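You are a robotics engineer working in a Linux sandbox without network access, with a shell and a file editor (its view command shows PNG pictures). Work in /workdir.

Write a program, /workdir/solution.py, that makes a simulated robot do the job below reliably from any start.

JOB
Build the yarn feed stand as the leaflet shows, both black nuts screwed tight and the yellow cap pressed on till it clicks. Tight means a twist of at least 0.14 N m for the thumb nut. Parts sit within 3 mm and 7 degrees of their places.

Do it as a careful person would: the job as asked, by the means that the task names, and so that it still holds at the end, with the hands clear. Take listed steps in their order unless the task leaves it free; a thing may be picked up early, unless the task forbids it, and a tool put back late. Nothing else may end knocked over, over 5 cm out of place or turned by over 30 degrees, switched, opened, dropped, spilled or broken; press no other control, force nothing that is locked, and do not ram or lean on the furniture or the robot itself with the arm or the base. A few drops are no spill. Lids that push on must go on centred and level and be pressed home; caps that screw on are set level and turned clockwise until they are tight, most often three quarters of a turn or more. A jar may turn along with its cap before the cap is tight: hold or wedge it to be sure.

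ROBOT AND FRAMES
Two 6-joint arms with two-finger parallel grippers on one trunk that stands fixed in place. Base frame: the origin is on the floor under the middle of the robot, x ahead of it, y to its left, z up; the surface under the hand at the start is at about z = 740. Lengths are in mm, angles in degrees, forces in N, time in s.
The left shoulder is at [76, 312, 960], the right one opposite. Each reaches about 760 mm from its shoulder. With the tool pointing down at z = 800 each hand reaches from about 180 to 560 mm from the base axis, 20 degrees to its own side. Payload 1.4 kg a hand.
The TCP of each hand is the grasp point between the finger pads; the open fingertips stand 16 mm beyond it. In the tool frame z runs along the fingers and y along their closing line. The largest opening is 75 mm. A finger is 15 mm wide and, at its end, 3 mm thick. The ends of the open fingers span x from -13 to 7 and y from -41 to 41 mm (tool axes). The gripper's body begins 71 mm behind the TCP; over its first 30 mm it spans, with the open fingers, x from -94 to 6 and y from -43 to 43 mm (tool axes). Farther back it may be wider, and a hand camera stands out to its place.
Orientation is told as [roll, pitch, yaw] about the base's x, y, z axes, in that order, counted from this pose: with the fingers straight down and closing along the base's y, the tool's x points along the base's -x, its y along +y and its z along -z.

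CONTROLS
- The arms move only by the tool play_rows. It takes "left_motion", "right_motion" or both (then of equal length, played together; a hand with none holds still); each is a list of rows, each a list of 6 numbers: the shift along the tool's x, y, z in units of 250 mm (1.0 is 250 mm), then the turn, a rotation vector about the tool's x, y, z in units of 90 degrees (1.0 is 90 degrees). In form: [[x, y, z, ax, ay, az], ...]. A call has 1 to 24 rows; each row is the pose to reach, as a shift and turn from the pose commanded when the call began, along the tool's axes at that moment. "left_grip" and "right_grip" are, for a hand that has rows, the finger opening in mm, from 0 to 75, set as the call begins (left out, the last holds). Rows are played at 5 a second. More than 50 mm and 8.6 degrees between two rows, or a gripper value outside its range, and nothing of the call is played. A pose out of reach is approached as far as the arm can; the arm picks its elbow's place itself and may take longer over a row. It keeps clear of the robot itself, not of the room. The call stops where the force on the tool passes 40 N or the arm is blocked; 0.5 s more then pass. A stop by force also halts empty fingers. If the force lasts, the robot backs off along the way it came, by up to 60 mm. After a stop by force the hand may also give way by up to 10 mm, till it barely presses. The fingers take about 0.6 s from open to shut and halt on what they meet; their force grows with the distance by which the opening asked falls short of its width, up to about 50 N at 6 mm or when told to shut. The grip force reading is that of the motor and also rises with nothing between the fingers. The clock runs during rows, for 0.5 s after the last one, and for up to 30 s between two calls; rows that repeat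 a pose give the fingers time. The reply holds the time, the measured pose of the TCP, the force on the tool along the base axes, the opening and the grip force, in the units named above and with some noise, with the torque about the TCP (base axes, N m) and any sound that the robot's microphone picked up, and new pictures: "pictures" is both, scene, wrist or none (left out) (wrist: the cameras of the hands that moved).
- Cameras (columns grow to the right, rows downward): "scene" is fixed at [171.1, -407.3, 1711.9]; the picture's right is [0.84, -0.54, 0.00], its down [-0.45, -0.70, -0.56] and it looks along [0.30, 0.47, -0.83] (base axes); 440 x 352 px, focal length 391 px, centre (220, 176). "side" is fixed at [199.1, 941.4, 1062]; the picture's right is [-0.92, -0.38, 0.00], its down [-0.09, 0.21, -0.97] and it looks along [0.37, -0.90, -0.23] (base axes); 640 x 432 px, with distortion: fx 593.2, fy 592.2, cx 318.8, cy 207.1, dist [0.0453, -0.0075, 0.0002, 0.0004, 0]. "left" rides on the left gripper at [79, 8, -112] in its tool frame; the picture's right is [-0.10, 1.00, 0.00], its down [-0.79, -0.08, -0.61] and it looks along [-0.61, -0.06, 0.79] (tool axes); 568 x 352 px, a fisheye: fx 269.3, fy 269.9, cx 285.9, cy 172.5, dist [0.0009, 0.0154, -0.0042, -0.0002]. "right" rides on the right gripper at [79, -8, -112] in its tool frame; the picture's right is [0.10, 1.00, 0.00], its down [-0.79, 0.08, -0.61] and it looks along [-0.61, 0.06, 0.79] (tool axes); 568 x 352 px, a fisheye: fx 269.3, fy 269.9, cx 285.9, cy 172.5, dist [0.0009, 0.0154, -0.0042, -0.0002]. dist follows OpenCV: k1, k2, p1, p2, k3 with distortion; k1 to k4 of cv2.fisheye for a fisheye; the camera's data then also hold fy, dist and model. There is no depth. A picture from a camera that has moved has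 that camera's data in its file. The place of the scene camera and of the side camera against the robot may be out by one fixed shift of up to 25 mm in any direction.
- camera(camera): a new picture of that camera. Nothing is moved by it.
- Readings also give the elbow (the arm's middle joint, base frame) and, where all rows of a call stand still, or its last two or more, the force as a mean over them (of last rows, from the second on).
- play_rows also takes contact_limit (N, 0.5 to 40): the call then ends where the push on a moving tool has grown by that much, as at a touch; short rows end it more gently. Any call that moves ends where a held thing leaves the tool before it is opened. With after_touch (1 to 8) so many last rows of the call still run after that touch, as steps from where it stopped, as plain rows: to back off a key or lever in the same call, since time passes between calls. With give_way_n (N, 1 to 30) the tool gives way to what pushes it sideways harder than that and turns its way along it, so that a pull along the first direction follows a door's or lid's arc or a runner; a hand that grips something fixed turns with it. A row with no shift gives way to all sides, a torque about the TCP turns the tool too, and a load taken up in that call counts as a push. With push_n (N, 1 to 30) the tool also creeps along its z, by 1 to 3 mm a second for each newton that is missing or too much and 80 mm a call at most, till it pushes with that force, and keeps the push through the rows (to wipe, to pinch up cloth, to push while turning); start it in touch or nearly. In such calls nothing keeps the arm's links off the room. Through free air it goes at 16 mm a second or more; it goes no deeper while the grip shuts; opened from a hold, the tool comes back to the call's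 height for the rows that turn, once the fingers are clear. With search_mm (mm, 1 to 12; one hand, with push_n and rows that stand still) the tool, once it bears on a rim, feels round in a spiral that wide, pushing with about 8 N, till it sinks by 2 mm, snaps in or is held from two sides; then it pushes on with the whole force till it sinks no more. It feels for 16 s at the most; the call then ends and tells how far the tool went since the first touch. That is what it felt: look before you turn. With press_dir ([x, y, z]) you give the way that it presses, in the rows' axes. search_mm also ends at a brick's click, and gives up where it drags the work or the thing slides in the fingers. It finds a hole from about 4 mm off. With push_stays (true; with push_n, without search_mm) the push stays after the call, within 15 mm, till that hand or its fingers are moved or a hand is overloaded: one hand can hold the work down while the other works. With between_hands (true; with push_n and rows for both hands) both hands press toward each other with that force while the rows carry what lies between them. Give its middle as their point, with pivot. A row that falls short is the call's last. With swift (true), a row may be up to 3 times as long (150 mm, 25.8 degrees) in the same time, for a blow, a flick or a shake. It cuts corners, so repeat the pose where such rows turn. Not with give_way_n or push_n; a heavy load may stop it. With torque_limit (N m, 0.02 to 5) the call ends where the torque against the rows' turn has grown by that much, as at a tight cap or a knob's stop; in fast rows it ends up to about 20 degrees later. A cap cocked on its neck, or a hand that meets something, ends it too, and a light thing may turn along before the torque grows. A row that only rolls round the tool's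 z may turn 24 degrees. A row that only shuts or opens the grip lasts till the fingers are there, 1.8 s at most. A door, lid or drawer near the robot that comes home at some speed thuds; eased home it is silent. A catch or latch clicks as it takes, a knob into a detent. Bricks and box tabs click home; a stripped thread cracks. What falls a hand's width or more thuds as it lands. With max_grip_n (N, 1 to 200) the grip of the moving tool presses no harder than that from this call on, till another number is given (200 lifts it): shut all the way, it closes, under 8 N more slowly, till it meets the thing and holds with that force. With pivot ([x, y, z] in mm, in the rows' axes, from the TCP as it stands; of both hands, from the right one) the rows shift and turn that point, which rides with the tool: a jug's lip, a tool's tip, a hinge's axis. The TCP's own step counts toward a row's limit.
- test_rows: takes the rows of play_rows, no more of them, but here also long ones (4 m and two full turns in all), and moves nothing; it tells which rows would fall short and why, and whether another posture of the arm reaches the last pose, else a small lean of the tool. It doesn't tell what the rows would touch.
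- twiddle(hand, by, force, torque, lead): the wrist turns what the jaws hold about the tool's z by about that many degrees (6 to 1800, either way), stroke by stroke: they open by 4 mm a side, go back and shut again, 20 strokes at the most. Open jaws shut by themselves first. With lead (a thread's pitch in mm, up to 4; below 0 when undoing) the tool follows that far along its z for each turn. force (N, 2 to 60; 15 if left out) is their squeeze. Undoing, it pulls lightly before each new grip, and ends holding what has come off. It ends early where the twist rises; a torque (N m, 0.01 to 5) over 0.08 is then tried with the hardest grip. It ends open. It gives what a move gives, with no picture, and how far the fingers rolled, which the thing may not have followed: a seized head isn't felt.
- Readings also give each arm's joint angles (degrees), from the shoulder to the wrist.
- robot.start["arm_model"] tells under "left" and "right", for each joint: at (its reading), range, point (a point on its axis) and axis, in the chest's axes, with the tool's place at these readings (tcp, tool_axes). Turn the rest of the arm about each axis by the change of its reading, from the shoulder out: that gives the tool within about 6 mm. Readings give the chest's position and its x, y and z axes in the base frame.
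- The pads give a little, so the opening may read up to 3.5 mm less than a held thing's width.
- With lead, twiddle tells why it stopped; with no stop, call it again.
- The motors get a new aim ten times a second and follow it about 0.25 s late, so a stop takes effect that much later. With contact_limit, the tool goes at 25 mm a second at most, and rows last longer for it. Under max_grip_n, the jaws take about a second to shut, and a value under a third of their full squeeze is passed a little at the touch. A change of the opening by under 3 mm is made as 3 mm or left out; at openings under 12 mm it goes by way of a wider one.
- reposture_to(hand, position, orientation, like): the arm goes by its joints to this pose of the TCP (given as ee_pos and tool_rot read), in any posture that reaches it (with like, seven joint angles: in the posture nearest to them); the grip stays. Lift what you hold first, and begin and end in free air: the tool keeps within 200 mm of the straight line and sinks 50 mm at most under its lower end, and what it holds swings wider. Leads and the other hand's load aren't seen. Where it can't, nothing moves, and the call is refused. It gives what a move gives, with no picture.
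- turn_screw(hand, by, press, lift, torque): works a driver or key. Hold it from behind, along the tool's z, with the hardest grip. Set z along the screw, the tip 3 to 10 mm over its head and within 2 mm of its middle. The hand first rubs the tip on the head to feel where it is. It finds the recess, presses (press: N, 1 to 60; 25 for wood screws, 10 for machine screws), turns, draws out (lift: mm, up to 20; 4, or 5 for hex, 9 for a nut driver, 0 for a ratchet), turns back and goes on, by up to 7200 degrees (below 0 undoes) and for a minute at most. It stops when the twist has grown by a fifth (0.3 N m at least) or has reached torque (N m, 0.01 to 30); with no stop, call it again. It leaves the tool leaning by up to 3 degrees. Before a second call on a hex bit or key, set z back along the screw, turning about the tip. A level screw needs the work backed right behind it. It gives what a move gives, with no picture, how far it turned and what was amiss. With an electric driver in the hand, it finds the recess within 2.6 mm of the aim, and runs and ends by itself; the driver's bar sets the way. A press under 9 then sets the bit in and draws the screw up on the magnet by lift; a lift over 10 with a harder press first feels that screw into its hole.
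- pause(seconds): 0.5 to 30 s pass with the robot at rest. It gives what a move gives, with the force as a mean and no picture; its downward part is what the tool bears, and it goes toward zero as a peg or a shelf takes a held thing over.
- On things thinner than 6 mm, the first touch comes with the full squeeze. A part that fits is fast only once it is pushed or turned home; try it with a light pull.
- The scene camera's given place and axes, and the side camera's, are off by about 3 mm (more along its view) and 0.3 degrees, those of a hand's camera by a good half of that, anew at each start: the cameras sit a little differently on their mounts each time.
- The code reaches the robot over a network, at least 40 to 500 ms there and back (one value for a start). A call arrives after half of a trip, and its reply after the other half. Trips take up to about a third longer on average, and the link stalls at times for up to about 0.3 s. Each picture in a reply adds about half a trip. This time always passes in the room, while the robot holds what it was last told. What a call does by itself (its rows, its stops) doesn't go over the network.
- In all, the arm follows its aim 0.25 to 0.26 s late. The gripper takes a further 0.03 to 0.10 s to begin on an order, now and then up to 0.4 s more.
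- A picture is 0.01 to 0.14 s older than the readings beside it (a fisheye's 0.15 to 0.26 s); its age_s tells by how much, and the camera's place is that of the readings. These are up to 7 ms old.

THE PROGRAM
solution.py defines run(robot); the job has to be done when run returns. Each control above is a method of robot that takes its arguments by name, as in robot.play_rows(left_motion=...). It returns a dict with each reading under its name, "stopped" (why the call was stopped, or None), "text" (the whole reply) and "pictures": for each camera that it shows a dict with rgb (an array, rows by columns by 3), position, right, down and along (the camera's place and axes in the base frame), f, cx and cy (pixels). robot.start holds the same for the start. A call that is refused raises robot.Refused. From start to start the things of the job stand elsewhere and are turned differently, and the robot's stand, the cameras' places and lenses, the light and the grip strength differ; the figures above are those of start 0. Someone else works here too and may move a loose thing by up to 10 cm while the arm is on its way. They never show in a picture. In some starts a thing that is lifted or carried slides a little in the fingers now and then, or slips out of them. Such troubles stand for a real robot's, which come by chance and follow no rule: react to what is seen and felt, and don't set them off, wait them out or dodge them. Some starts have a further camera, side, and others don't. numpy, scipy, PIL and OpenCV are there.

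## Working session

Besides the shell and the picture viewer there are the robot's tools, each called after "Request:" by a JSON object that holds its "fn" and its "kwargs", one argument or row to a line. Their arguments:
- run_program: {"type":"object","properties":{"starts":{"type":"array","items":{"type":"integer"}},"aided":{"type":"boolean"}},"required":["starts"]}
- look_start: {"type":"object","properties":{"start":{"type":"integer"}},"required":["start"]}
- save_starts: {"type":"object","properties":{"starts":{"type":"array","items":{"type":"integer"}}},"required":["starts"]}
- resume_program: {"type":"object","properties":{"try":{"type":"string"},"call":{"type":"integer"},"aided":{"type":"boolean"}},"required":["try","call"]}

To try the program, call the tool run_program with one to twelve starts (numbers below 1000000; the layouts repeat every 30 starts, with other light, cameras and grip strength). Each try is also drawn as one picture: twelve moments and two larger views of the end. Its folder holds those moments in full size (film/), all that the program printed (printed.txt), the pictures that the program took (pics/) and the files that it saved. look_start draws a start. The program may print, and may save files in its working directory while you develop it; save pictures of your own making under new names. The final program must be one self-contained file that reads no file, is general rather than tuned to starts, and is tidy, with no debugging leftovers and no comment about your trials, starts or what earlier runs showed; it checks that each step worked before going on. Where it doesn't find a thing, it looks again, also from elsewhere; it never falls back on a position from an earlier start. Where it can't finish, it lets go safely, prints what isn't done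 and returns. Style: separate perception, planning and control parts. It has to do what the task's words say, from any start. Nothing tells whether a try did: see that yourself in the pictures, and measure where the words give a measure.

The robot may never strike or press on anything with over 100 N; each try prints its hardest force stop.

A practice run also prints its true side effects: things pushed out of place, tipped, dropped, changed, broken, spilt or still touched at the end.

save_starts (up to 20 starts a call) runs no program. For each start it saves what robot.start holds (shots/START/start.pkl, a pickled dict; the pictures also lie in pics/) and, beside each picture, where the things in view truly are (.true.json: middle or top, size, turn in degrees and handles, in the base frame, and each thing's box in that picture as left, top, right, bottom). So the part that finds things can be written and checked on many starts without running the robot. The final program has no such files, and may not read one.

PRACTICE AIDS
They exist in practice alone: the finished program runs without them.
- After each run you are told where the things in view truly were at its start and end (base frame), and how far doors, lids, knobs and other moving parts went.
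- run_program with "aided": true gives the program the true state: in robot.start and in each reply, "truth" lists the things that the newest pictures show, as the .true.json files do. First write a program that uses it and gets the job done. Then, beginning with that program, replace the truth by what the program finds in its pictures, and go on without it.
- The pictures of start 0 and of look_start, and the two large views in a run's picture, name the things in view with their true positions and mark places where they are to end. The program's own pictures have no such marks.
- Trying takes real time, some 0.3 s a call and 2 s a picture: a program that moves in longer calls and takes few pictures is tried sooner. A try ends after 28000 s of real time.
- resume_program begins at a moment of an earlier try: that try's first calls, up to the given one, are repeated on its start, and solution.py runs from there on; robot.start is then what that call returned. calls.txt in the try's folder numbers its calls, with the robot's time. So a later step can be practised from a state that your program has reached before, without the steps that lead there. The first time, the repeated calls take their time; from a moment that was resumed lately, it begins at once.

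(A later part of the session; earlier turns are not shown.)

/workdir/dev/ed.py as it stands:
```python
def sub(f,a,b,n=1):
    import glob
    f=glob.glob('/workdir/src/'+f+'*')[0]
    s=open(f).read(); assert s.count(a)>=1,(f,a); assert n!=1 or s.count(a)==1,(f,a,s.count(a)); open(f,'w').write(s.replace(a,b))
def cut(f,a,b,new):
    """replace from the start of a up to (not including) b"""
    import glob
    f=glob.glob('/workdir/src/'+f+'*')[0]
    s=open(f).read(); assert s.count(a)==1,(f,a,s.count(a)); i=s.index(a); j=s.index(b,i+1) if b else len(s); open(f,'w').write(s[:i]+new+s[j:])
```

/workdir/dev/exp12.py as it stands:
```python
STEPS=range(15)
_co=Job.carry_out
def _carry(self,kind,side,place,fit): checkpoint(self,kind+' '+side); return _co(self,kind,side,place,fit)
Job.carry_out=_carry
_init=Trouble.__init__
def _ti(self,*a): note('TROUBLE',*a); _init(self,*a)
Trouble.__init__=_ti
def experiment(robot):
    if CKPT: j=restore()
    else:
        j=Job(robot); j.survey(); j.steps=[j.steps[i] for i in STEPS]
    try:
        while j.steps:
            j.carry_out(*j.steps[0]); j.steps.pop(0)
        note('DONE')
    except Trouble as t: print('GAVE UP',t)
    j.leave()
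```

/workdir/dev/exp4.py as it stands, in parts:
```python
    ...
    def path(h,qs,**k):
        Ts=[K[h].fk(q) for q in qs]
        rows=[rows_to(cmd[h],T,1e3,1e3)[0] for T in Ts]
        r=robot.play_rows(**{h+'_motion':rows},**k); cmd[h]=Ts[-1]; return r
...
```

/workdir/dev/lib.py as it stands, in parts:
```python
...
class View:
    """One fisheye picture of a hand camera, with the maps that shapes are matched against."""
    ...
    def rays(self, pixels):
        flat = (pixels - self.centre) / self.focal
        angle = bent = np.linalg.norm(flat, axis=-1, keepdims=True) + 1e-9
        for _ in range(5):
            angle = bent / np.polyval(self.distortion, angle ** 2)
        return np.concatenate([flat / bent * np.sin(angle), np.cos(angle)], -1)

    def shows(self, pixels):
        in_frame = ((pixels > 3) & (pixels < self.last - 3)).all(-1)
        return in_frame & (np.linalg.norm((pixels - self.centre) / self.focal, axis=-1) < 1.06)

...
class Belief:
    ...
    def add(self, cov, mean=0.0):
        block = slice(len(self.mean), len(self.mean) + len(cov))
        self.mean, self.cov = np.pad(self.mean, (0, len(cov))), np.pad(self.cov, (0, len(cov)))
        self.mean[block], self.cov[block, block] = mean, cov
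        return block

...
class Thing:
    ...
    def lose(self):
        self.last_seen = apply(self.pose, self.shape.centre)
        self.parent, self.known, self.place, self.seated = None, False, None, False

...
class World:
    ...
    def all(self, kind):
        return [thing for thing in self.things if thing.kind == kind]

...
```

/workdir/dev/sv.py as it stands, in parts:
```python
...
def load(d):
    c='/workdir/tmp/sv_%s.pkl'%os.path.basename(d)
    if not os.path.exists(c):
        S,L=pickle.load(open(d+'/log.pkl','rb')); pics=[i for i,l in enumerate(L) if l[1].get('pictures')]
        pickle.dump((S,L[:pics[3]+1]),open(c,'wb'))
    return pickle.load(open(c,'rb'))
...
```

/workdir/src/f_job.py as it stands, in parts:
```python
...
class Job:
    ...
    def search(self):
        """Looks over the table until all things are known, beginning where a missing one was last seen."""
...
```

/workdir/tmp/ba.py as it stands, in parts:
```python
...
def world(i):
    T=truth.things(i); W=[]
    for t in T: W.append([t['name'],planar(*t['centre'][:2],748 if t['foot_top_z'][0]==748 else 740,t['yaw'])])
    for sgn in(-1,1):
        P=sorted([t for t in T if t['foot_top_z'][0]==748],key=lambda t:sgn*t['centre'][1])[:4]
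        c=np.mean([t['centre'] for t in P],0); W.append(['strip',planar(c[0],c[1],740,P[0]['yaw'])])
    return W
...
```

View /workdir/tmp/m.png

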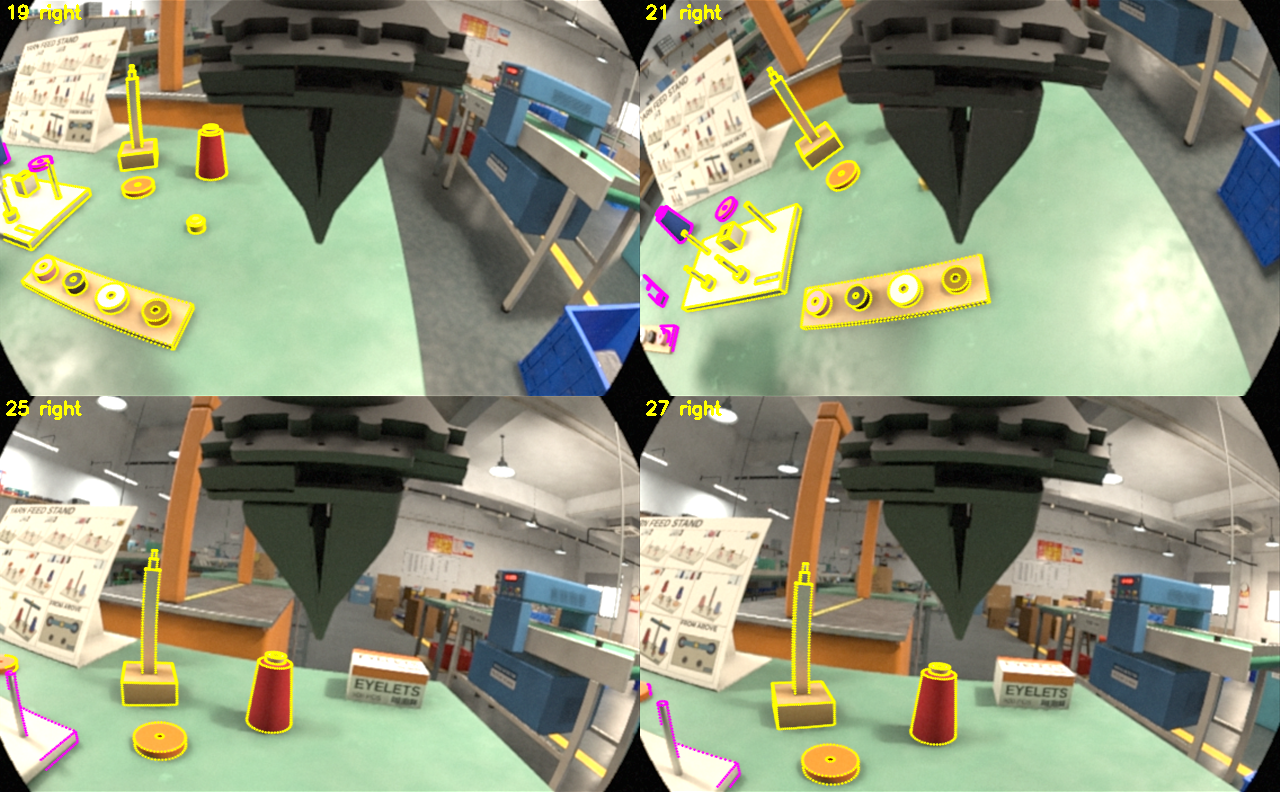

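```bash
cd /workdir && grep -n "COLOURS" -A14 src/b_models.py | head -24; grep -n "TABLE_Z\b.*=\|LEAFLET_X =" src/[ab]*.py; python3 dev/build.py lib; cat > tmp/tc.py <<'EOF'
import sys,glob,pickle,json,os
sys.path.insert(0,'dev')
from lib import *
from PIL import Image
class H: table_colour=View.TABLE_COLOUR*110
def geo(p):
    h=H(); v=View(p,h); raw=cv2.GaussianBlur(p['rgb'].astype(np.float32)+1,(0,0),.8)
    px=np.mgrid[0:568:6,0:352:6].reshape(2,-1).T; px=px[v.shows(px)]
    R=np.c_[p['right'],p['down'],p['along']]; r=v.rays(px)@R.T; o=np.array(p['position'])
    t=(740-o[2])/np.minimum(r[:,2],-1e-3); g=o+r*t[:,None]
    on=(g[:,0]>250)&(g[:,0]<720)&(np.abs(g[:,1])<450)
    c=raw[px[on,1],px[on,0]]; c=c[(c[:,1]>1.08*c[:,0])&(c[:,1]>50)]
    return np.median(c,0),h.table_colour,len(c)
out=[]
seen=set()
for d in sorted(glob.glob('runs/0*_start*'))[::-1]:
    s=d.split('start')[1]
    if s in seen: continue
    fs=[sorted(glob.glob(d+'/pics/*_%s.json'%side))[:3] for side in('left','right')]
    if not all(len(f)>=2 for f in fs): continue
    seen.add(s)
    for side,f in zip('lr',fs):
        p=json.load(open(f[1])); p['rgb']=np.array(Image.open(f[1][:-5]+'.png').convert('RGB'))
        try: g,c,n=geo(p)
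        except Exception as e: print(d,e,list(p)); raise
        if n>200: out.append((s+side,*g,*c,n))
pickle.dump(out,open('tmp/tc.pkl','wb'))
a=np.array([o[1:] for o in out]); np.set_printoptions(precision=3,suppress=True,linewidth=160)
r,b=a[:,0]/a[:,1],a[:,2]/a[:,1]; r2,b2=a[:,3]/a[:,4],a[:,5]/a[:,4]
print(len(a)); 
for n,v in (('r',r),('b',b),('b-r',b-r),('g',a[:,1]),('dr',r2-r),('db',b2-b),('gain',a[:,4]/a[:,1])): print(n,np.percentile(v,[0,1,5,50,95,99,100]))
for i in np.argsort(b-r)[:10]: print(out[i][0],r[i].round(3),b[i].round(3),a[i,1].round(),'| now',r2[i].round(3),b2[i].round(3),a[i,4].round())
EOF
timeout 550 python3 tmp/tc.py 2>&1 | tail -22
```

```text
8:COLOURS = {
9-    "table": ((120, 175), (0.1, 0.5), (0.35, 9)),
10-    "plate": ((-180, 360), (-1, 0.15), (0.5, 9)),
11-    "silver": ((-180, 360), (-1, 0.17), (0.6, 9)),
12-    "black": ((-180, 360), (-1, 0.5), (-1, 0.6)),
13-    "wood": ((26, 45), (0.23, 0.6), (0.25, 9)),
14-    "brass": ((30, 53), (0.47, 2), (0.2, 9)),
15-    "yellow": ((44, 75), (0.58, 2), (0.25, 9)),
16-    "orange": ((12, 29), (0.55, 2), (0.25, 9)),
17-    "red": ((-12, 10), (0.58, 2), (0.12, 9)),
18-    "pink": ((-25, 10), (0.2, 0.55), (0.3, 9)),
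19-    "blue": ((213, 240), (0.5, 2), (0.12, 9)),
20-    "slate": ((182, 213), (0.19, 0.55), (0.25, 9)),
21-}
22-
src/a_geometry.py:24:TABLE_Z = 740.0
src/a_geometry.py:25:LEAFLET_X = 660.0  # the leaflet stands beyond this line
356
r [0.651 0.688 0.708 0.758 0.802 0.821 0.871]
b [0.727 0.771 0.797 0.854 0.908 0.921 0.941]
b-r [-0.144 -0.025  0.005  0.103  0.18   0.227  0.282]
g [ 89.204 101.893 114.348 136.179 165.139 173.378 189.018]
dr [-0.151 -0.093 -0.029 -0.003  0.014  0.018  0.024]
db [-0.022 -0.018 -0.012 -0.002  0.01   0.037  0.113]
gain [0.701 0.904 0.971 1.004 1.028 1.035 1.042]
1025l 0.871 0.727 127.0 | now 0.72 0.84 110.0
48r 0.822 0.754 123.0 | now 0.72 0.84 110.0
369r 0.809 0.771 157.0 | now 0.72 0.84 110.0
367r 0.818 0.793 128.0 | now 0.72 0.84 110.0
66l 0.813 0.788 127.0 | now 0.762 0.77 117.0
1028r 0.832 0.811 121.0 | now 0.72 0.84 110.0
54l 0.786 0.771 146.0 | now 0.736 0.756 137.0
386l 0.791 0.776 124.0 | now 0.757 0.766 122.0
369l 0.801 0.789 140.0 | now 0.76 0.771 138.0
49l 0.814 0.802 144.0 | now 0.774 0.783 141.0
```

```bash
cd /workdir && cat > tmp/tc2.py <<'EOF'
import sys,glob,pickle,json,os
sys.path.insert(0,'dev')
from lib import *
from PIL import Image
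ref={o[0]:np.array(o[1:4]) for o in pickle.load(open('tmp/tc.pkl','rb'))}
a=np.array(list(ref.values())); rb=a[:,0]*a[:,2]/a[:,1]**2; print('r*b',np.percentile(rb,[0,1,50,99,100]).round(3))
def est(smooth,k):
    red, blue = smooth[..., 0] / smooth[..., 1], smooth[..., 2] / smooth[..., 1]
    if k==0: t=(red > 0.55) & (red < 0.85) & (blue > 0.68) & (blue < 0.98) & (blue > red) & (smooth[..., 1] > 45)
    else: t=(red > 0.55) & (red < 1.0) & (blue > 0.6) & (blue < 1.05) & (red*blue < (0,.8,.77,.8)[k]) & (smooth[..., 1] > (0,45,45,65)[k])
    return np.r_[np.median(smooth[t],0),t.mean()] if t.mean()>.05 else np.full(4,np.nan)
rows=[];seen=set();rng=np.random.default_rng(0)
for d in sorted(glob.glob('runs/0*_start*'))[::-1]:
    s=d.split('start')[1]
    if s in seen: continue
    for side in('left','right'):
        fs=sorted(glob.glob(d+'/pics/*_%s.png'%side))
        if s+side[0] not in ref or len(fs)<10: continue
        seen.add(s)
        for f in rng.choice(fs,8,replace=False):
            sm=cv2.GaussianBlur(np.array(Image.open(f).convert('RGB')).astype(np.float32)+1,(0,0),.8)[::2,::2]
            rows.append((f,ref[s+side[0]],[est(sm,k) for k in range(4)]))
R=np.array([r[1] for r in rows]); E=np.array([r[2] for r in rows]); np.set_printoptions(precision=3,suppress=True,linewidth=160)
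print(len(rows))
for k in range(4):
    e=E[:,k]; ok=np.isfinite(e[:,0]); print('gate',k,'none',(~ok).mean().round(3))
    for n,v in (('dr',e[:,0]/e[:,1]-R[:,0]/R[:,1]),('db',e[:,2]/e[:,1]-R[:,2]/R[:,1]),('gain',e[:,1]/R[:,1])): print('   ',n,np.percentile(v[ok],[0,1,5,50,95,99,100]))
    if k:
        both=ok&np.isfinite(E[:,0,0]); print('    vs old gain',np.percentile((e[:,1]/E[:,0,1])[both],[0,1,5,50,95,99,100]))
pickle.dump(rows,open('tmp/tc2.pkl','wb'))
EOF
timeout 550 python3 tmp/tc2.py 2>&1 | tail -32
```

```text
r*b [0.572 0.591 0.645 0.693 0.701]
2760
gate 0 none 0.043
    dr [-0.068 -0.057 -0.047 -0.019  0.027  0.052  0.103]
    db [-0.041 -0.032 -0.026 -0.011  0.013  0.026  0.054]
    gain [0.607 0.738 0.806 0.958 1.115 1.192 1.35 ]
gate 1 none 0.016
    dr [-0.066 -0.054 -0.042 -0.012  0.036  0.061  0.15 ]
    db [-0.042 -0.032 -0.025 -0.009  0.014  0.026  0.053]
    gain [0.611 0.73  0.798 0.958 1.114 1.195 1.33 ]
    vs old gain [0.651 0.946 0.981 0.998 1.024 1.066 1.957]
gate 2 none 0.021
    dr [-0.067 -0.056 -0.045 -0.015  0.03   0.055  0.102]
    db [-0.043 -0.032 -0.026 -0.01   0.012  0.025  0.051]
    gain [0.613 0.74  0.802 0.957 1.113 1.192 1.323]
    vs old gain [0.652 0.957 0.982 0.997 1.02  1.056 1.956]
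gate 3 none 0.019
    dr [-0.066 -0.055 -0.042 -0.011  0.036  0.06   0.116]
    db [-0.04  -0.031 -0.025 -0.009  0.015  0.026  0.054]
    gain [0.649 0.752 0.81  0.964 1.12  1.202 1.352]
    vs old gain [0.905 0.97  0.991 1.003 1.036 1.085 2.006]
```

```bash
cd /workdir && cat > tmp/e5.py <<'EOF'
import sys
sys.path.insert(0, "dev")
from ed import sub, cut
sub("c", '''        table = (red > 0.55) & (red < 0.85) & (blue > 0.68) & (blue < 0.98) & (blue > red) & (smooth[..., 1] > 45)
''', '''        green = (red * blue < 0.77) & (smooth[..., 1] > 45)  # a warm or cool cast leaves this product much the same
        table = green & (red > 0.55) & (red < 1.0) & (blue > 0.6) & (blue < 1.05)
''')
sub("c", '''    def held(self, hand):
''', '''    def forget(self, thing):
        """Drops a thing that has proved a mere likeness, with what it was thought to carry."""
        thing.lose()
        for other in self.things:
            other.known &= other.parent is not thing

    def held(self, hand):
''')
sub("f", '''            if thing.known and thing.only_from is not None:
                thing.lose()
''', '''            if thing.known and thing.only_from is not None:
                self.world.forget(thing)
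''')
EOF
python3 tmp/e5.py; for s in 367 378; do echo "== $s"; grep -av "TRIAL\|RESULT\|lifted\|press\|verify" runs/035_start$s/notes.txt | awk '/checkpoint mast/{exit} {print}' | awk '{k=$3; if (k==p && k=="entered?") {n++} else {if(n) print "   (+"n" more)"; n=0; print}; p=k}' | cut -c1-130 | (if [ $s = 367 ]; then sed -n '1,8p;20,48p'; else head -40; fi); done
```

```text
== 367
[12 31] checkpoint thumb nut left
[14 35] taker [np.float64(0.1)]
[14 35] plan left thumb nut 0
[20 49] take thumb nut [ 0.6  -0.47  0.51]
[23 56]   shut True 24.8 [ 0.71 -0.18 15.52]
[28 68] held thumb nut True True [-0.    0.06 16.35] 24.8 1.63
[30 74] held thumb nut True True [-0.51  0.05 16.56] 24.8 0.39
[31 78]    entered? [ 0.88 -1.91] -0.1 -0.1 [ 1.2 -1.4  3. ]
   (+2 more)
[63 179] held thumb nut True True [-1.03 -0.   16.14] 25.0 0.37
[65 185]    entered? [-0.38 -0.  ] 2.7 2.7 [-1.25  1.75  1.41]
[70 195] held thumb nut True True [-0.83  0.03 16.08] 25.0 0.37
[71 199]    entered? [ 1.21 -1.13] -0.3 -0.3 [ 1.1 -0.2  2.8]
   (+2 more)
[76 217] held thumb nut True True [-0.24  0.   18.38] 24.6 0.34
[78 223]    entered? [-0.47  0.28] 2.9 2.9 [-3.95  2.86 -0.99]
[82 232] held thumb nut True True [-0.03  0.03 18.36] 24.6 0.33
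[84 237]    entered? [-0.36  0.22] 2.5 2.9 [-1.12  1.34  1.07]
[90 249] shifted left thumb nut [  0.3   0.7   2.7  -5.4 -27.3  -1.2] 0.71 1
[90 249] held thumb nut True True [-1.23  0.05 17.09] 24.6 0.44
[90 249] TROUBLE a pose is out of the left arm's reach
[98 270] held thumb nut True True [-1.71 -0.14 18.52] 24.6 0.81
[100 275] held thumb nut True True [-1.22 -0.09 17.36] 24.6 1.1
[102 280]    entered? [ 1.38 -0.34] 0.8 -0.2 [-1.69  2.3   0.79]
   (+2 more)
[106 297] held thumb nut True True [-0.32  0.05 15.79] 24.6 1.2
[107 301]    entered? [ 0.31 -1.87] -3.1 -3.1 [-1.9  0.3  1.9]
   (+2 more)
[112 319] held thumb nut True True [ 0.09  0.05 14.97] 24.6 1.26
[114 324] held thumb nut True True [ 0.38  0.07 14.36] 24.6 1.26
[116 327] held thumb nut True True [ 0.82  0.13 14.06] 24.6 1.94
[118 332] held thumb nut True True [ 0.84  0.23 13.59] 24.6 1.78
[119 336]    entered? [-0.73 -0.8 ] -6.0 -6.0 [-1.   0.6  3. ]
   (+2 more)
[123 352] held thumb nut True True [ 0.83  0.19 13.65] 24.6 1.46
[125 355] held thumb nut True True [ 0.91  0.24 13.47] 24.6 1.34
[127 359] held thumb nut True True [ 0.72  0.23 13.49] 24.6 1.81
== 378
[12 30] checkpoint thumb nut left
[12 30] search ['block', 'mast'] [500. -80. 740.]
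[14 34] FOUND block [687. -63. 740.]
[16 38] taker [np.float64(0.1)]
[16 38] plan left thumb nut 5
[22 51] take thumb nut [-3.2   0.09 -0.07]
[24 56] take thumb nut [1.62 0.24 0.65]
[27 61]   shut True 25.1 [ 0.33 -0.2  16.39]
[32 72] held thumb nut True True [-0.13  0.02 16.5 ] 24.8 1.53
[34 77] held thumb nut True True [-0.33  0.04 16.33] 24.8 0.39
[35 81]    entered? [ 1.72 -2.09] -0.4 -0.4 [-3.3  2.6  1.1]
   (+2 more)
[39 97] shifted left thumb nut [ -0.3   0.9   3.7   5.1 -30.1  -0.5] 0.65 0
[39 97] held thumb nut True True [-0.77  0.36 12.69] 24.8 1.7
[41 100] held thumb nut True True [-0.48  0.42 11.89] 24.8 1.41
[43 104] held thumb nut True True [-0.13  0.54 11.34] 24.8 1.89
[45 110] held thumb nut True True [-1.51  0.28 13.59] 24.8 0.76
[45 110] TROUBLE a pose is out of the left arm's reach
[49 116] TROUBLE there is no room to turn the nut
[55 132] held thumb nut True True [-1.05  0.17 12.53] 24.8 1.35
[57 140] set down [ 2.61  0.08 10.79] 1.1
[61 145] taker [np.float64(0.1)]
[61 145] plan left thumb nut 5
[66 160] take thumb nut [-0.44 -0.42  1.89]
[69 166]   shut True 25.1 [ 3.68  0.05 15.45]
[74 176] held thumb nut True True [ 3.42  0.05 16.49] 25.1 0.83
[76 181] held thumb nut True True [ 3.41  0.03 16.67] 25.1 0.4
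[77 185]    entered? [ 0.32 -2.53] -0.1 -0.1 [-3.7  1.6  0.4]
   (+2 more)
[85 206] held thumb nut True True [ 3.49  0.03 16.47] 24.9 0.39
[87 211]    entered? [-0.47  0.05] 2.6 2.2 [-1.89  2.2   0.78]
[92 220] held thumb nut True True [ 3.7   0.03 16.38] 25.1 0.4
[93 224]    entered? [ 0.88 -1.92] -0.2 -0.2 [-3.9  1.3  0.9]
   (+2 more)
[98 241] held thumb nut True True [ 3.6   0.03 16.4 ] 25.1 0.39
[100 246]    entered? [-0.48  0.08] 2.4 2.3 [-0.24  0.49  1.33]
[105 256] held thumb nut True True [ 3.63  0.03 16.35] 25.1 0.37
[106 260]    entered? [ 2.05 -1.38] -0.0 -0.0 [-0.2  1.1  1.7]
   (+2 more)
[110 275] held thumb nut True True [ 3.65  0.03 16.27] 25.1 0.38
```

```bash
cd /workdir && timeout 550 python3 dev/ov.py 035_start378 0 34:l@284,165,150 39:l@284,165,150 45:l@284,165,150 45:r 55:l@284,165,150 | grep "nut" | cut -c1-130; awk -F'[][ ]' '$2>=34 && $2<=39' runs/035_start378/notes.txt
```

```text
34 left thumb nut share 0.97 0.74 len 101 sur 2 moved [-0. -0.  0.  0.  0.  0.]
34 right thumb nut share 0.96 0.99 len 160 sur 4 moved [-0.   0.1  0.   0.   0.   0. ]
34 left thumb nut share 0.69 1.00 len 183 sur 0 moved [-0.   0.   0.1  0.1  0.  -0. ]
34 right thumb nut share 0.93 1.00 len 39 sur 2 moved [-0.3 -0.   0.2  0.1 -0.2 -0. ]
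39 left thumb nut share 0.99 0.76 len 101 sur 2 moved [-0. -0.  0.  0.  0.  0.]
39 right thumb nut share 0.90 0.96 len 160 sur 4 moved [-0.   0.1  0.   0.   0.   0. ]
39 left thumb nut share 0.81 1.00 len 190 sur 27 moved [ -0.3   0.9   3.7   5.1 -30.1  -0.5]
45 left thumb nut share 0.96 0.81 len 101 sur 1 moved [-0. -0.  0.  0.  0.  0.]
45 left thumb nut share 0.73 1.00 len 193 sur 0 moved [-0.  -0.1  0.3 -0.7 -0.1 -0.1]
45 right thumb nut share 0.48 1.00 len 28 sur 4 moved [ 0.2  0.  -2.8 -0.2 -0.1  0.2]
thumb nut: a pose is out of the left arm's reach
thumb nut: there is no room to turn the nut
55 left thumb nut share 0.96 0.57 len 137 sur 3 moved [-0. -0.  0.  0.  0.  0.]
55 right thumb nut share 0.95 0.98 len 94 sur 1 moved [-0.  -0.1 -0.   0.   0.   0. ]
55 left thumb nut share 0.81 1.00 len 187 sur 2 moved [-0.1 -0.1  1.3  0.1 -0.2 -0. ]
[34 77] held thumb nut True True [-0.33  0.04 16.33] 24.8 0.39
[34 77] TRIAL thumb nut 1
[35 81]    entered? [ 1.72 -2.09] -0.4 -0.4 [-3.3  2.6  1.1]
[36 87]    entered? [ 0.69 -1.94] -0.2 -0.2 [-4.3  1.9  1.6]
[37 92]    entered? [ 1.14 -1.28] -0.4 -0.4 [-2.2  0.3  2.4]
[39 97] shifted left thumb nut [ -0.3   0.9   3.7   5.1 -30.1  -0.5] 0.65 0
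[39 97] held thumb nut True True [-0.77  0.36 12.69] 24.8 1.7
```

View /workdir/tmp/m.png

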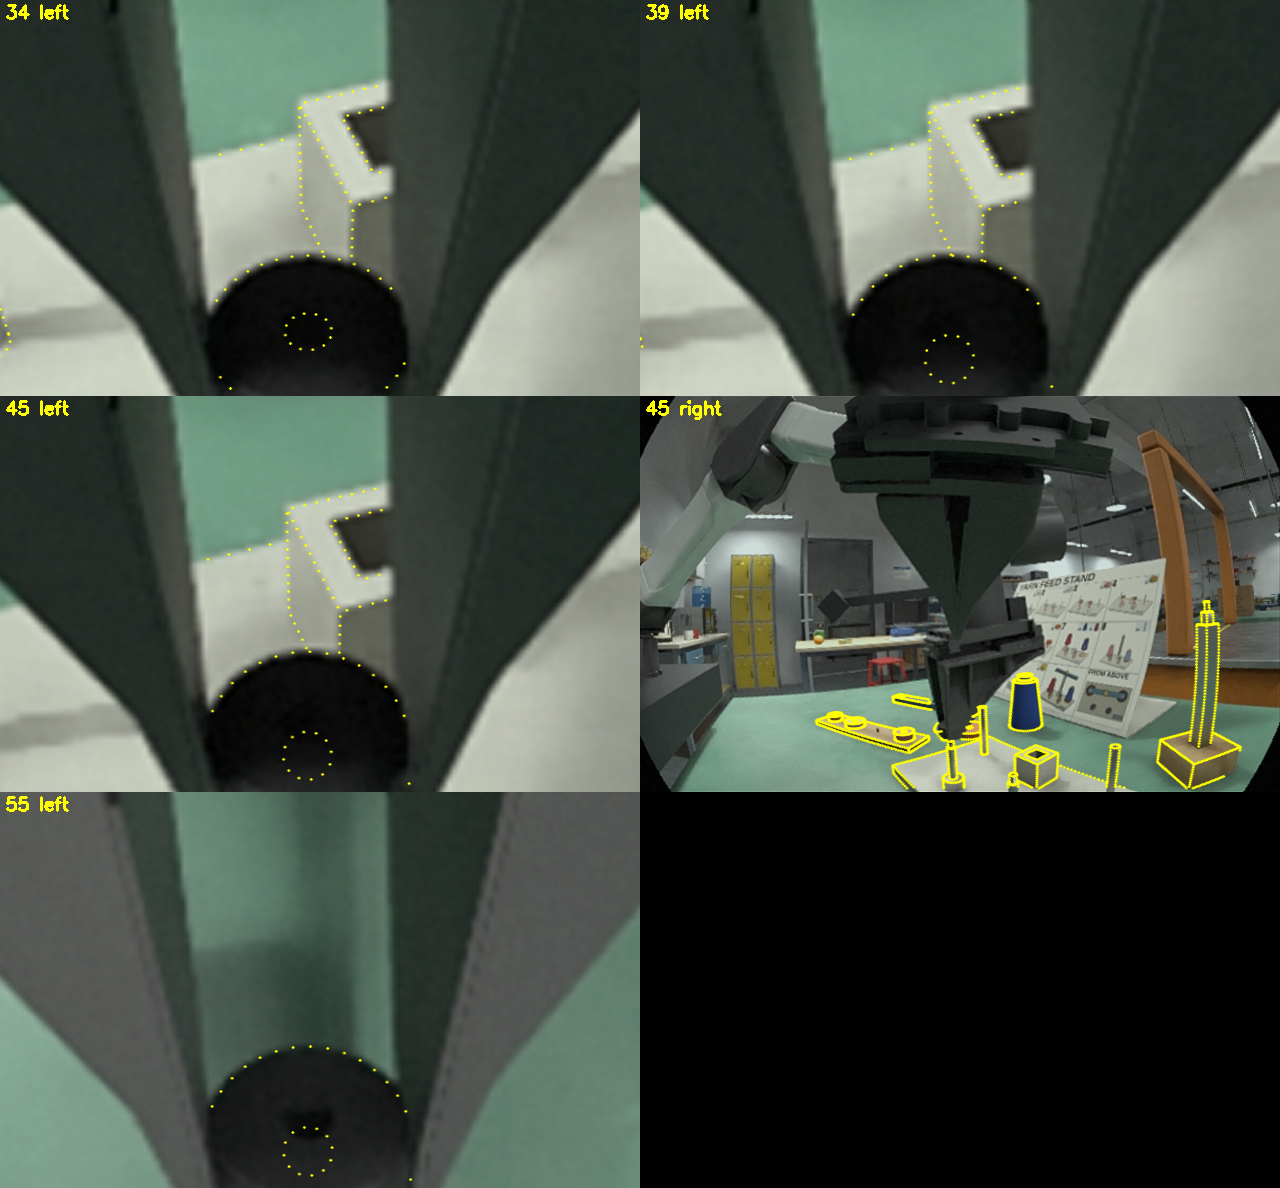

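```bash
cd /workdir && cat > tmp/shst.py <<'EOF'
import glob,re,numpy as np,collections
n=0;C=collections.Counter()
for f in sorted(glob.glob('runs/0*/notes.txt')):
    if int(f[5:8])<24: continue
    for l in open(f,errors='ignore'):
        m=re.search(r'^\[(\d+) .*shifted (\w+) (.*?) \[(.*)\] (\S+) (\S+)',l)
        if m:
            v=np.array([float(x) for x in m.group(4).split()]); n+=1; C[m.group(3)]+=1
            if np.linalg.norm(v[3:5])>6 and '369' not in f: print(f[5:-10],m.group(1),m.group(2)[0],m.group(3),v,m.group(5),m.group(6))
print(n,C)
EOF
python3 tmp/shst.py | cut -c1-200
```

```text
026_start212 208 l mast [ 0.2 28.2 -4.4 12.  -0.1 -0.1] 0.30 2
027_start223 486 r cap [ -0.7  -1.8   0.5 -13.6   2.6  -1.6] 0.64 7
027_start224 78 r tension disc [-0.5 10.1  5.   7.2  0.   0. ] 0.36 13
027_start224 86 r tension disc [ -0.2   2.4  -2.  -12.4   0.5  -0.2] 0.57 11
027_start225 312 r cap [  0.   -9.4 -10.6   8.9   0.5   0.9] 0.50 33
027_start226 111 r wax ring [ 0.2 -0.2 -1.9 -0.9  8.1  0.2] 0.33 6
032_start353 121 l guide bar [ 22.1  -1.8 -26.6  -1.5 -47.9   2.3] 0.65 44
035_start367 90 l thumb nut [  0.3   0.7   2.7  -5.4 -27.3  -1.2] 0.71 1
035_start367 585 l thumb nut [  0.6  -0.3   5.9  -3.9 -11.5  -0.4] 0.34 16
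035_start378 39 l thumb nut [ -0.3   0.9   3.7   5.1 -30.1  -0.5] 0.65 0
544 Counter({'strip': 142, 'thumb nut': 97, 'block': 58, 'guide bar': 54, 'base': 47, 'cone seat': 34, 'red cone': 33, 'blue cone': 26, 'cap': 21, 'wax ring': 11, 'brass weight': 9, 'mast': 8, 'tensio
```

```bash
cd /workdir; grep -n "def rematch" -A75 src/c_perception.py
```

```text
564:    def rematch(self, thing, match):
565-        """Tries whether the thing fits clearly better if it has shifted, and if so takes that in."""
566-        play = thing.play()
567-        wider = self.match(thing, match.view, play).fit()
568-        better = wider.confirmed() and wider.edge_share > max(0.7, match.edge_share + 0.15 * (match.surprise < 40))
569-        if better:
570-            thing.loosen(play)
571-            self.accept(thing, wider)
572-        return better
573-
574-    def realign(self, thing, views):
575-        """A long thing's sides fit however far it has slid lengthwise. If its ends do not, finds out where they do."""
576-        def backing(slide):
577-            return np.sum([match.backing(slide) for match in matches], axis=0)
578-
579-        stands = not thing.held_by() and abs(thing.pose[2, :3] @ thing.shape.lengthwise) > 0.7
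580-        if stands or not (thing.known and views and thing.shape.lengthwise.any()):
581-            return False
582-        matches = [self.match(thing, view) for view in views]
583-        now, ends = backing(0)
584-        if ends > 5:
585-            return False
586-        best, slide = max((backing(slide)[0], slide) for slide in np.arange(-105, 106, 1.5))
587-        slid = abs(slide) > 5 and best > max(now, 0) + 20
588-        if slid:
589-            thing.slide(slide)
590-        return slid
591-
592-    def track(self, thing, views, may_shift=True):
593-        """Updates a known thing. Gives True if it is seen, False if it should have been, else None."""
594-        seen = None
595-        for view in views:
596-            match = self.match(thing, view).fit()
597-            if may_shift and not thing.seated and match.doubtful() and self.rematch(thing, match):
598-                self.track(thing, [other for other in views if other is not view], may_shift=False)
599-                return True
600-            if match.confirmed():
601-                self.accept(thing, match)
602-                seen = True
603-                if thing.only_from is not None and np.linalg.norm(view.hand.camera[:3, 3] - thing.only_from) > 60:
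604-                    thing.only_from = None if match.convincing() else thing.only_from
605-            elif not seen and match.visible() and match.exposure > 0.5:
606-                seen = False
607-                if may_shift and thing.loose() and match.absent():
608-                    thing.lose()
609-                    break
610-        return seen
611-
612-    @staticmethod
613-    def in_sight(thing, view):
614-        points = apply(invert(view.hand.camera) @ thing.pose, thing.shape.inside)
615-        return view.shows(view.project(points)).mean() > 0.1 and np.linalg.norm(points, axis=1).min() < 650
616-
617-    def support(self, places):
618-        """Height of the surface at these places: the table, a strip or the base plate."""
619-        heights = np.full(len(places), TABLE_Z)
620-        for thing in self.all("strip") + self.all("base"):
621-            if thing.known:
622-                slab = thing.shape.solids[0]
623-                over = (np.abs(apply(invert(thing.pose), places)[:, :2]) < slab.corners.max(0)[:2]).all(1)
624-                heights[over] = TABLE_Z + slab.corners[:, 2].max()
625-        return heights
626-
627-    def candidates(self, shape, posture, view, loose):
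628-        """Poses at which the view has the shape's colour inside its outline and not round it."""
629-        def rate(frames, count):
630-            seen = invert(camera) @ frames @ posture
631-            inside, around = (colour[view.index(view.project(apply(seen, points[:count])))].mean(1)
632-                              for points in (shape.inside, shape.around))
633-            return inside - around
634-
635-        colour, camera, period = view.colour(shape.colour), view.hand.camera, shape.yaw_period(posture)
636-        pixels = np.argwhere(colour > 0.6)[:, ::-1]
637-        rays = view.rays(pixels) @ camera[:3, :3].T
638-        rays = rays[(rays[:, 2] < -0.3) & view.shows(pixels)]
639-        if len(rays) < 15:
```

```bash
cd /workdir; wc -l src/*.py; cat tmp/shst.py; cat dev/ov.py | head -80
```

```text
   248 src/a_geometry.py
   147 src/b_models.py
   738 src/c_perception.py
   381 src/d_planning.py
   223 src/e_control.py
   650 src/f_job.py
  2387 total
import glob,re,numpy as np,collections
n=0;C=collections.Counter()
for f in sorted(glob.glob('runs/0*/notes.txt')):
    if int(f[5:8])<24: continue
    for l in open(f,errors='ignore'):
        m=re.search(r'^\[(\d+) .*shifted (\w+) (.*?) \[(.*)\] (\S+) (\S+)',l)
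        if m:
            v=np.array([float(x) for x in m.group(4).split()]); n+=1; C[m.group(3)]+=1
            if np.linalg.norm(v[3:5])>6 and '369' not in f: print(f[5:-10],m.group(1),m.group(2)[0],m.group(3),v,m.group(5),m.group(6))
print(n,C)
"""ov.py RUN FROMCK CALL[:side][@x,y,w] ... : replays run from checkpoint and draws the model after each of these calls -> tmp/m.png"""
import sys,glob,pickle,os,time,io
os.environ['OMP_NUM_THREADS']=os.environ['OPENBLAS_NUM_THREADS']='1'
import numpy as np,cv2
d=sorted(glob.glob('/workdir/runs/'+sys.argv[1]+'*'))[-1]
S,LOG=pickle.load(open(d+'/log.pkl','rb'))
G={}; os.makedirs('/tmp/rp',exist_ok=True); os.chdir('/tmp/rp')
exec(compile(open(os.environ.get('SOL',d+'/solution.py')).read(),'solution.py','exec'),G)
ck=int(sys.argv[2]); first=int(open(d+'/first.txt').read()) if os.path.exists(d+'/first.txt') else 0; G['REPLAY']=True
want=[]
for a in sys.argv[3:]:
    a,_,c=a.partition('@'); n,_,s=a.partition(':'); want.append((int(n),s,[int(v) for v in c.split(',')] if c else None))
class End(BaseException): pass
class Fake:
    class Refused(Exception): pass
    start=S; n=at=max(ck,first)
    def __getattr__(s,name):
        def f(**k):
            while k.get('pictures') and s.n-first<len(LOG) and not LOG[s.n-first][1].get('pictures'): s.n+=1
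            if s.n>=max(w[0] for w in want) or s.n-first>=len(LOG): raise End
            if k.get('pictures') or not LOG[s.n-first][1].get('pictures'): s.n+=1
            s.at=s.n; return LOG[s.n-first-1][2]
        return f
if ck:
    import zlib,base64
    G['CKPT']=base64.b64encode(zlib.compress(open(d+'/ck_%d.pkl'%ck,'rb').read()))
ims=[]; fake=Fake()
W=G['World']; sv=W.survey; acc=W.accept
def accept(self,thing,m):
    b=thing.pose; acc(self,thing,m)
    if any(w[0]==fake.n for w in want): print(fake.n,m.view.hand.side,thing.kind,'share %.2f %.2f len %d sur %.0f'%(m.edge_share,m.colour_share,m.length,getattr(m,'surprise',0)),'moved',(G['untwist'](G['invert'](b)@thing.pose)*[1,1,1,57,57,57]).round(1))
W.accept=accept
def survey(self,views,*more):
    r=sv(self,views,*more)
    for view,(n,s,c) in [(v,w) for w in want for v in views]:
        if n==fake.n and s in('',view.hand.side[0]):
            im=(np.clip(view.rgb/1.9,0,1)**.8*255).astype(np.uint8)[...,::-1]
            x,y,w=c or (284,176,568); h=w*352//568; sc=640/w
            x,y=567-x,351-y
            M=np.array([[-sc,0,320+sc*x],[0,-sc,198+sc*y]]); big=cv2.warpAffine(im,M,(640,396),flags=cv2.INTER_CUBIC)
            for t in self.things:
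                if t.known:
                    cam=view.hand.camera; fr=G['invert'](cam)@t.pose
                    others=[(G['invert'](p)@cam,so) for p,so in self.solids([t])+[q for h_ in self.hands.values() for q in h_.solids()]]
                    m=G['Match'](view,t.shape,fr,None,others)
                    for p in view.project(G['apply'](fr,m.edges[:,:3])):
                        cv2.circle(big,tuple((M@np.r_[p,1]*8).astype(int)),6,{True:(0,255,255),False:(0,0,255),None:(255,0,255)}[r.get(t)],-1,cv2.LINE_AA,3)
            cv2.putText(big,'%d %s'%(n,view.hand.side),(5,18),0,.6,(0,255,255),2); ims.append(big)
    return r
W.survey=survey
G.update(S0=S,L0=LOG,ck0=ck,first0=first)
if os.environ.get('PRE'): exec(os.environ['PRE'],G)
try: G['run'](fake)
except End: pass
cols=2
while len(ims)%cols: ims.append(ims[0]*0)
if ims: cv2.imwrite('/workdir/tmp/m.png',np.vstack([np.hstack(ims[i:i+cols]) for i in range(0,len(ims),cols)]))
if os.environ.get('POST'): G['LOG']=LOG; exec(os.environ['POST'],G)
```

```bash
cd /workdir; python3 tmp/shst.py | tail -70; grep -n "shifted" dev/harness.py dev/exp12.py | head
```

```text
026_start212 208 l mast [ 0.2 28.2 -4.4 12.  -0.1 -0.1] 0.30 2
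027_start223 486 r cap [ -0.7  -1.8   0.5 -13.6   2.6  -1.6] 0.64 7
027_start224 78 r tension disc [-0.5 10.1  5.   7.2  0.   0. ] 0.36 13
027_start224 86 r tension disc [ -0.2   2.4  -2.  -12.4   0.5  -0.2] 0.57 11
027_start225 312 r cap [  0.   -9.4 -10.6   8.9   0.5   0.9] 0.50 33
027_start226 111 r wax ring [ 0.2 -0.2 -1.9 -0.9  8.1  0.2] 0.33 6
032_start353 121 l guide bar [ 22.1  -1.8 -26.6  -1.5 -47.9   2.3] 0.65 44
035_start367 90 l thumb nut [  0.3   0.7   2.7  -5.4 -27.3  -1.2] 0.71 1
035_start367 585 l thumb nut [  0.6  -0.3   5.9  -3.9 -11.5  -0.4] 0.34 16
035_start378 39 l thumb nut [ -0.3   0.9   3.7   5.1 -30.1  -0.5] 0.65 0
544 Counter({'strip': 142, 'thumb nut': 97, 'block': 58, 'guide bar': 54, 'base': 47, 'cone seat': 34, 'red cone': 33, 'blue cone': 26, 'cap': 21, 'wax ring': 11, 'brass weight': 9, 'mast': 8, 'tension disc': 4})
dev/harness.py:42:    if r: note('shifted',match.view.hand.side,thing.kind,(untwist(invert(b)@thing.pose)*[1,1,1,57,57,57]).round(1),'%.2f %.0f'%(match.edge_share,match.surprise))
```

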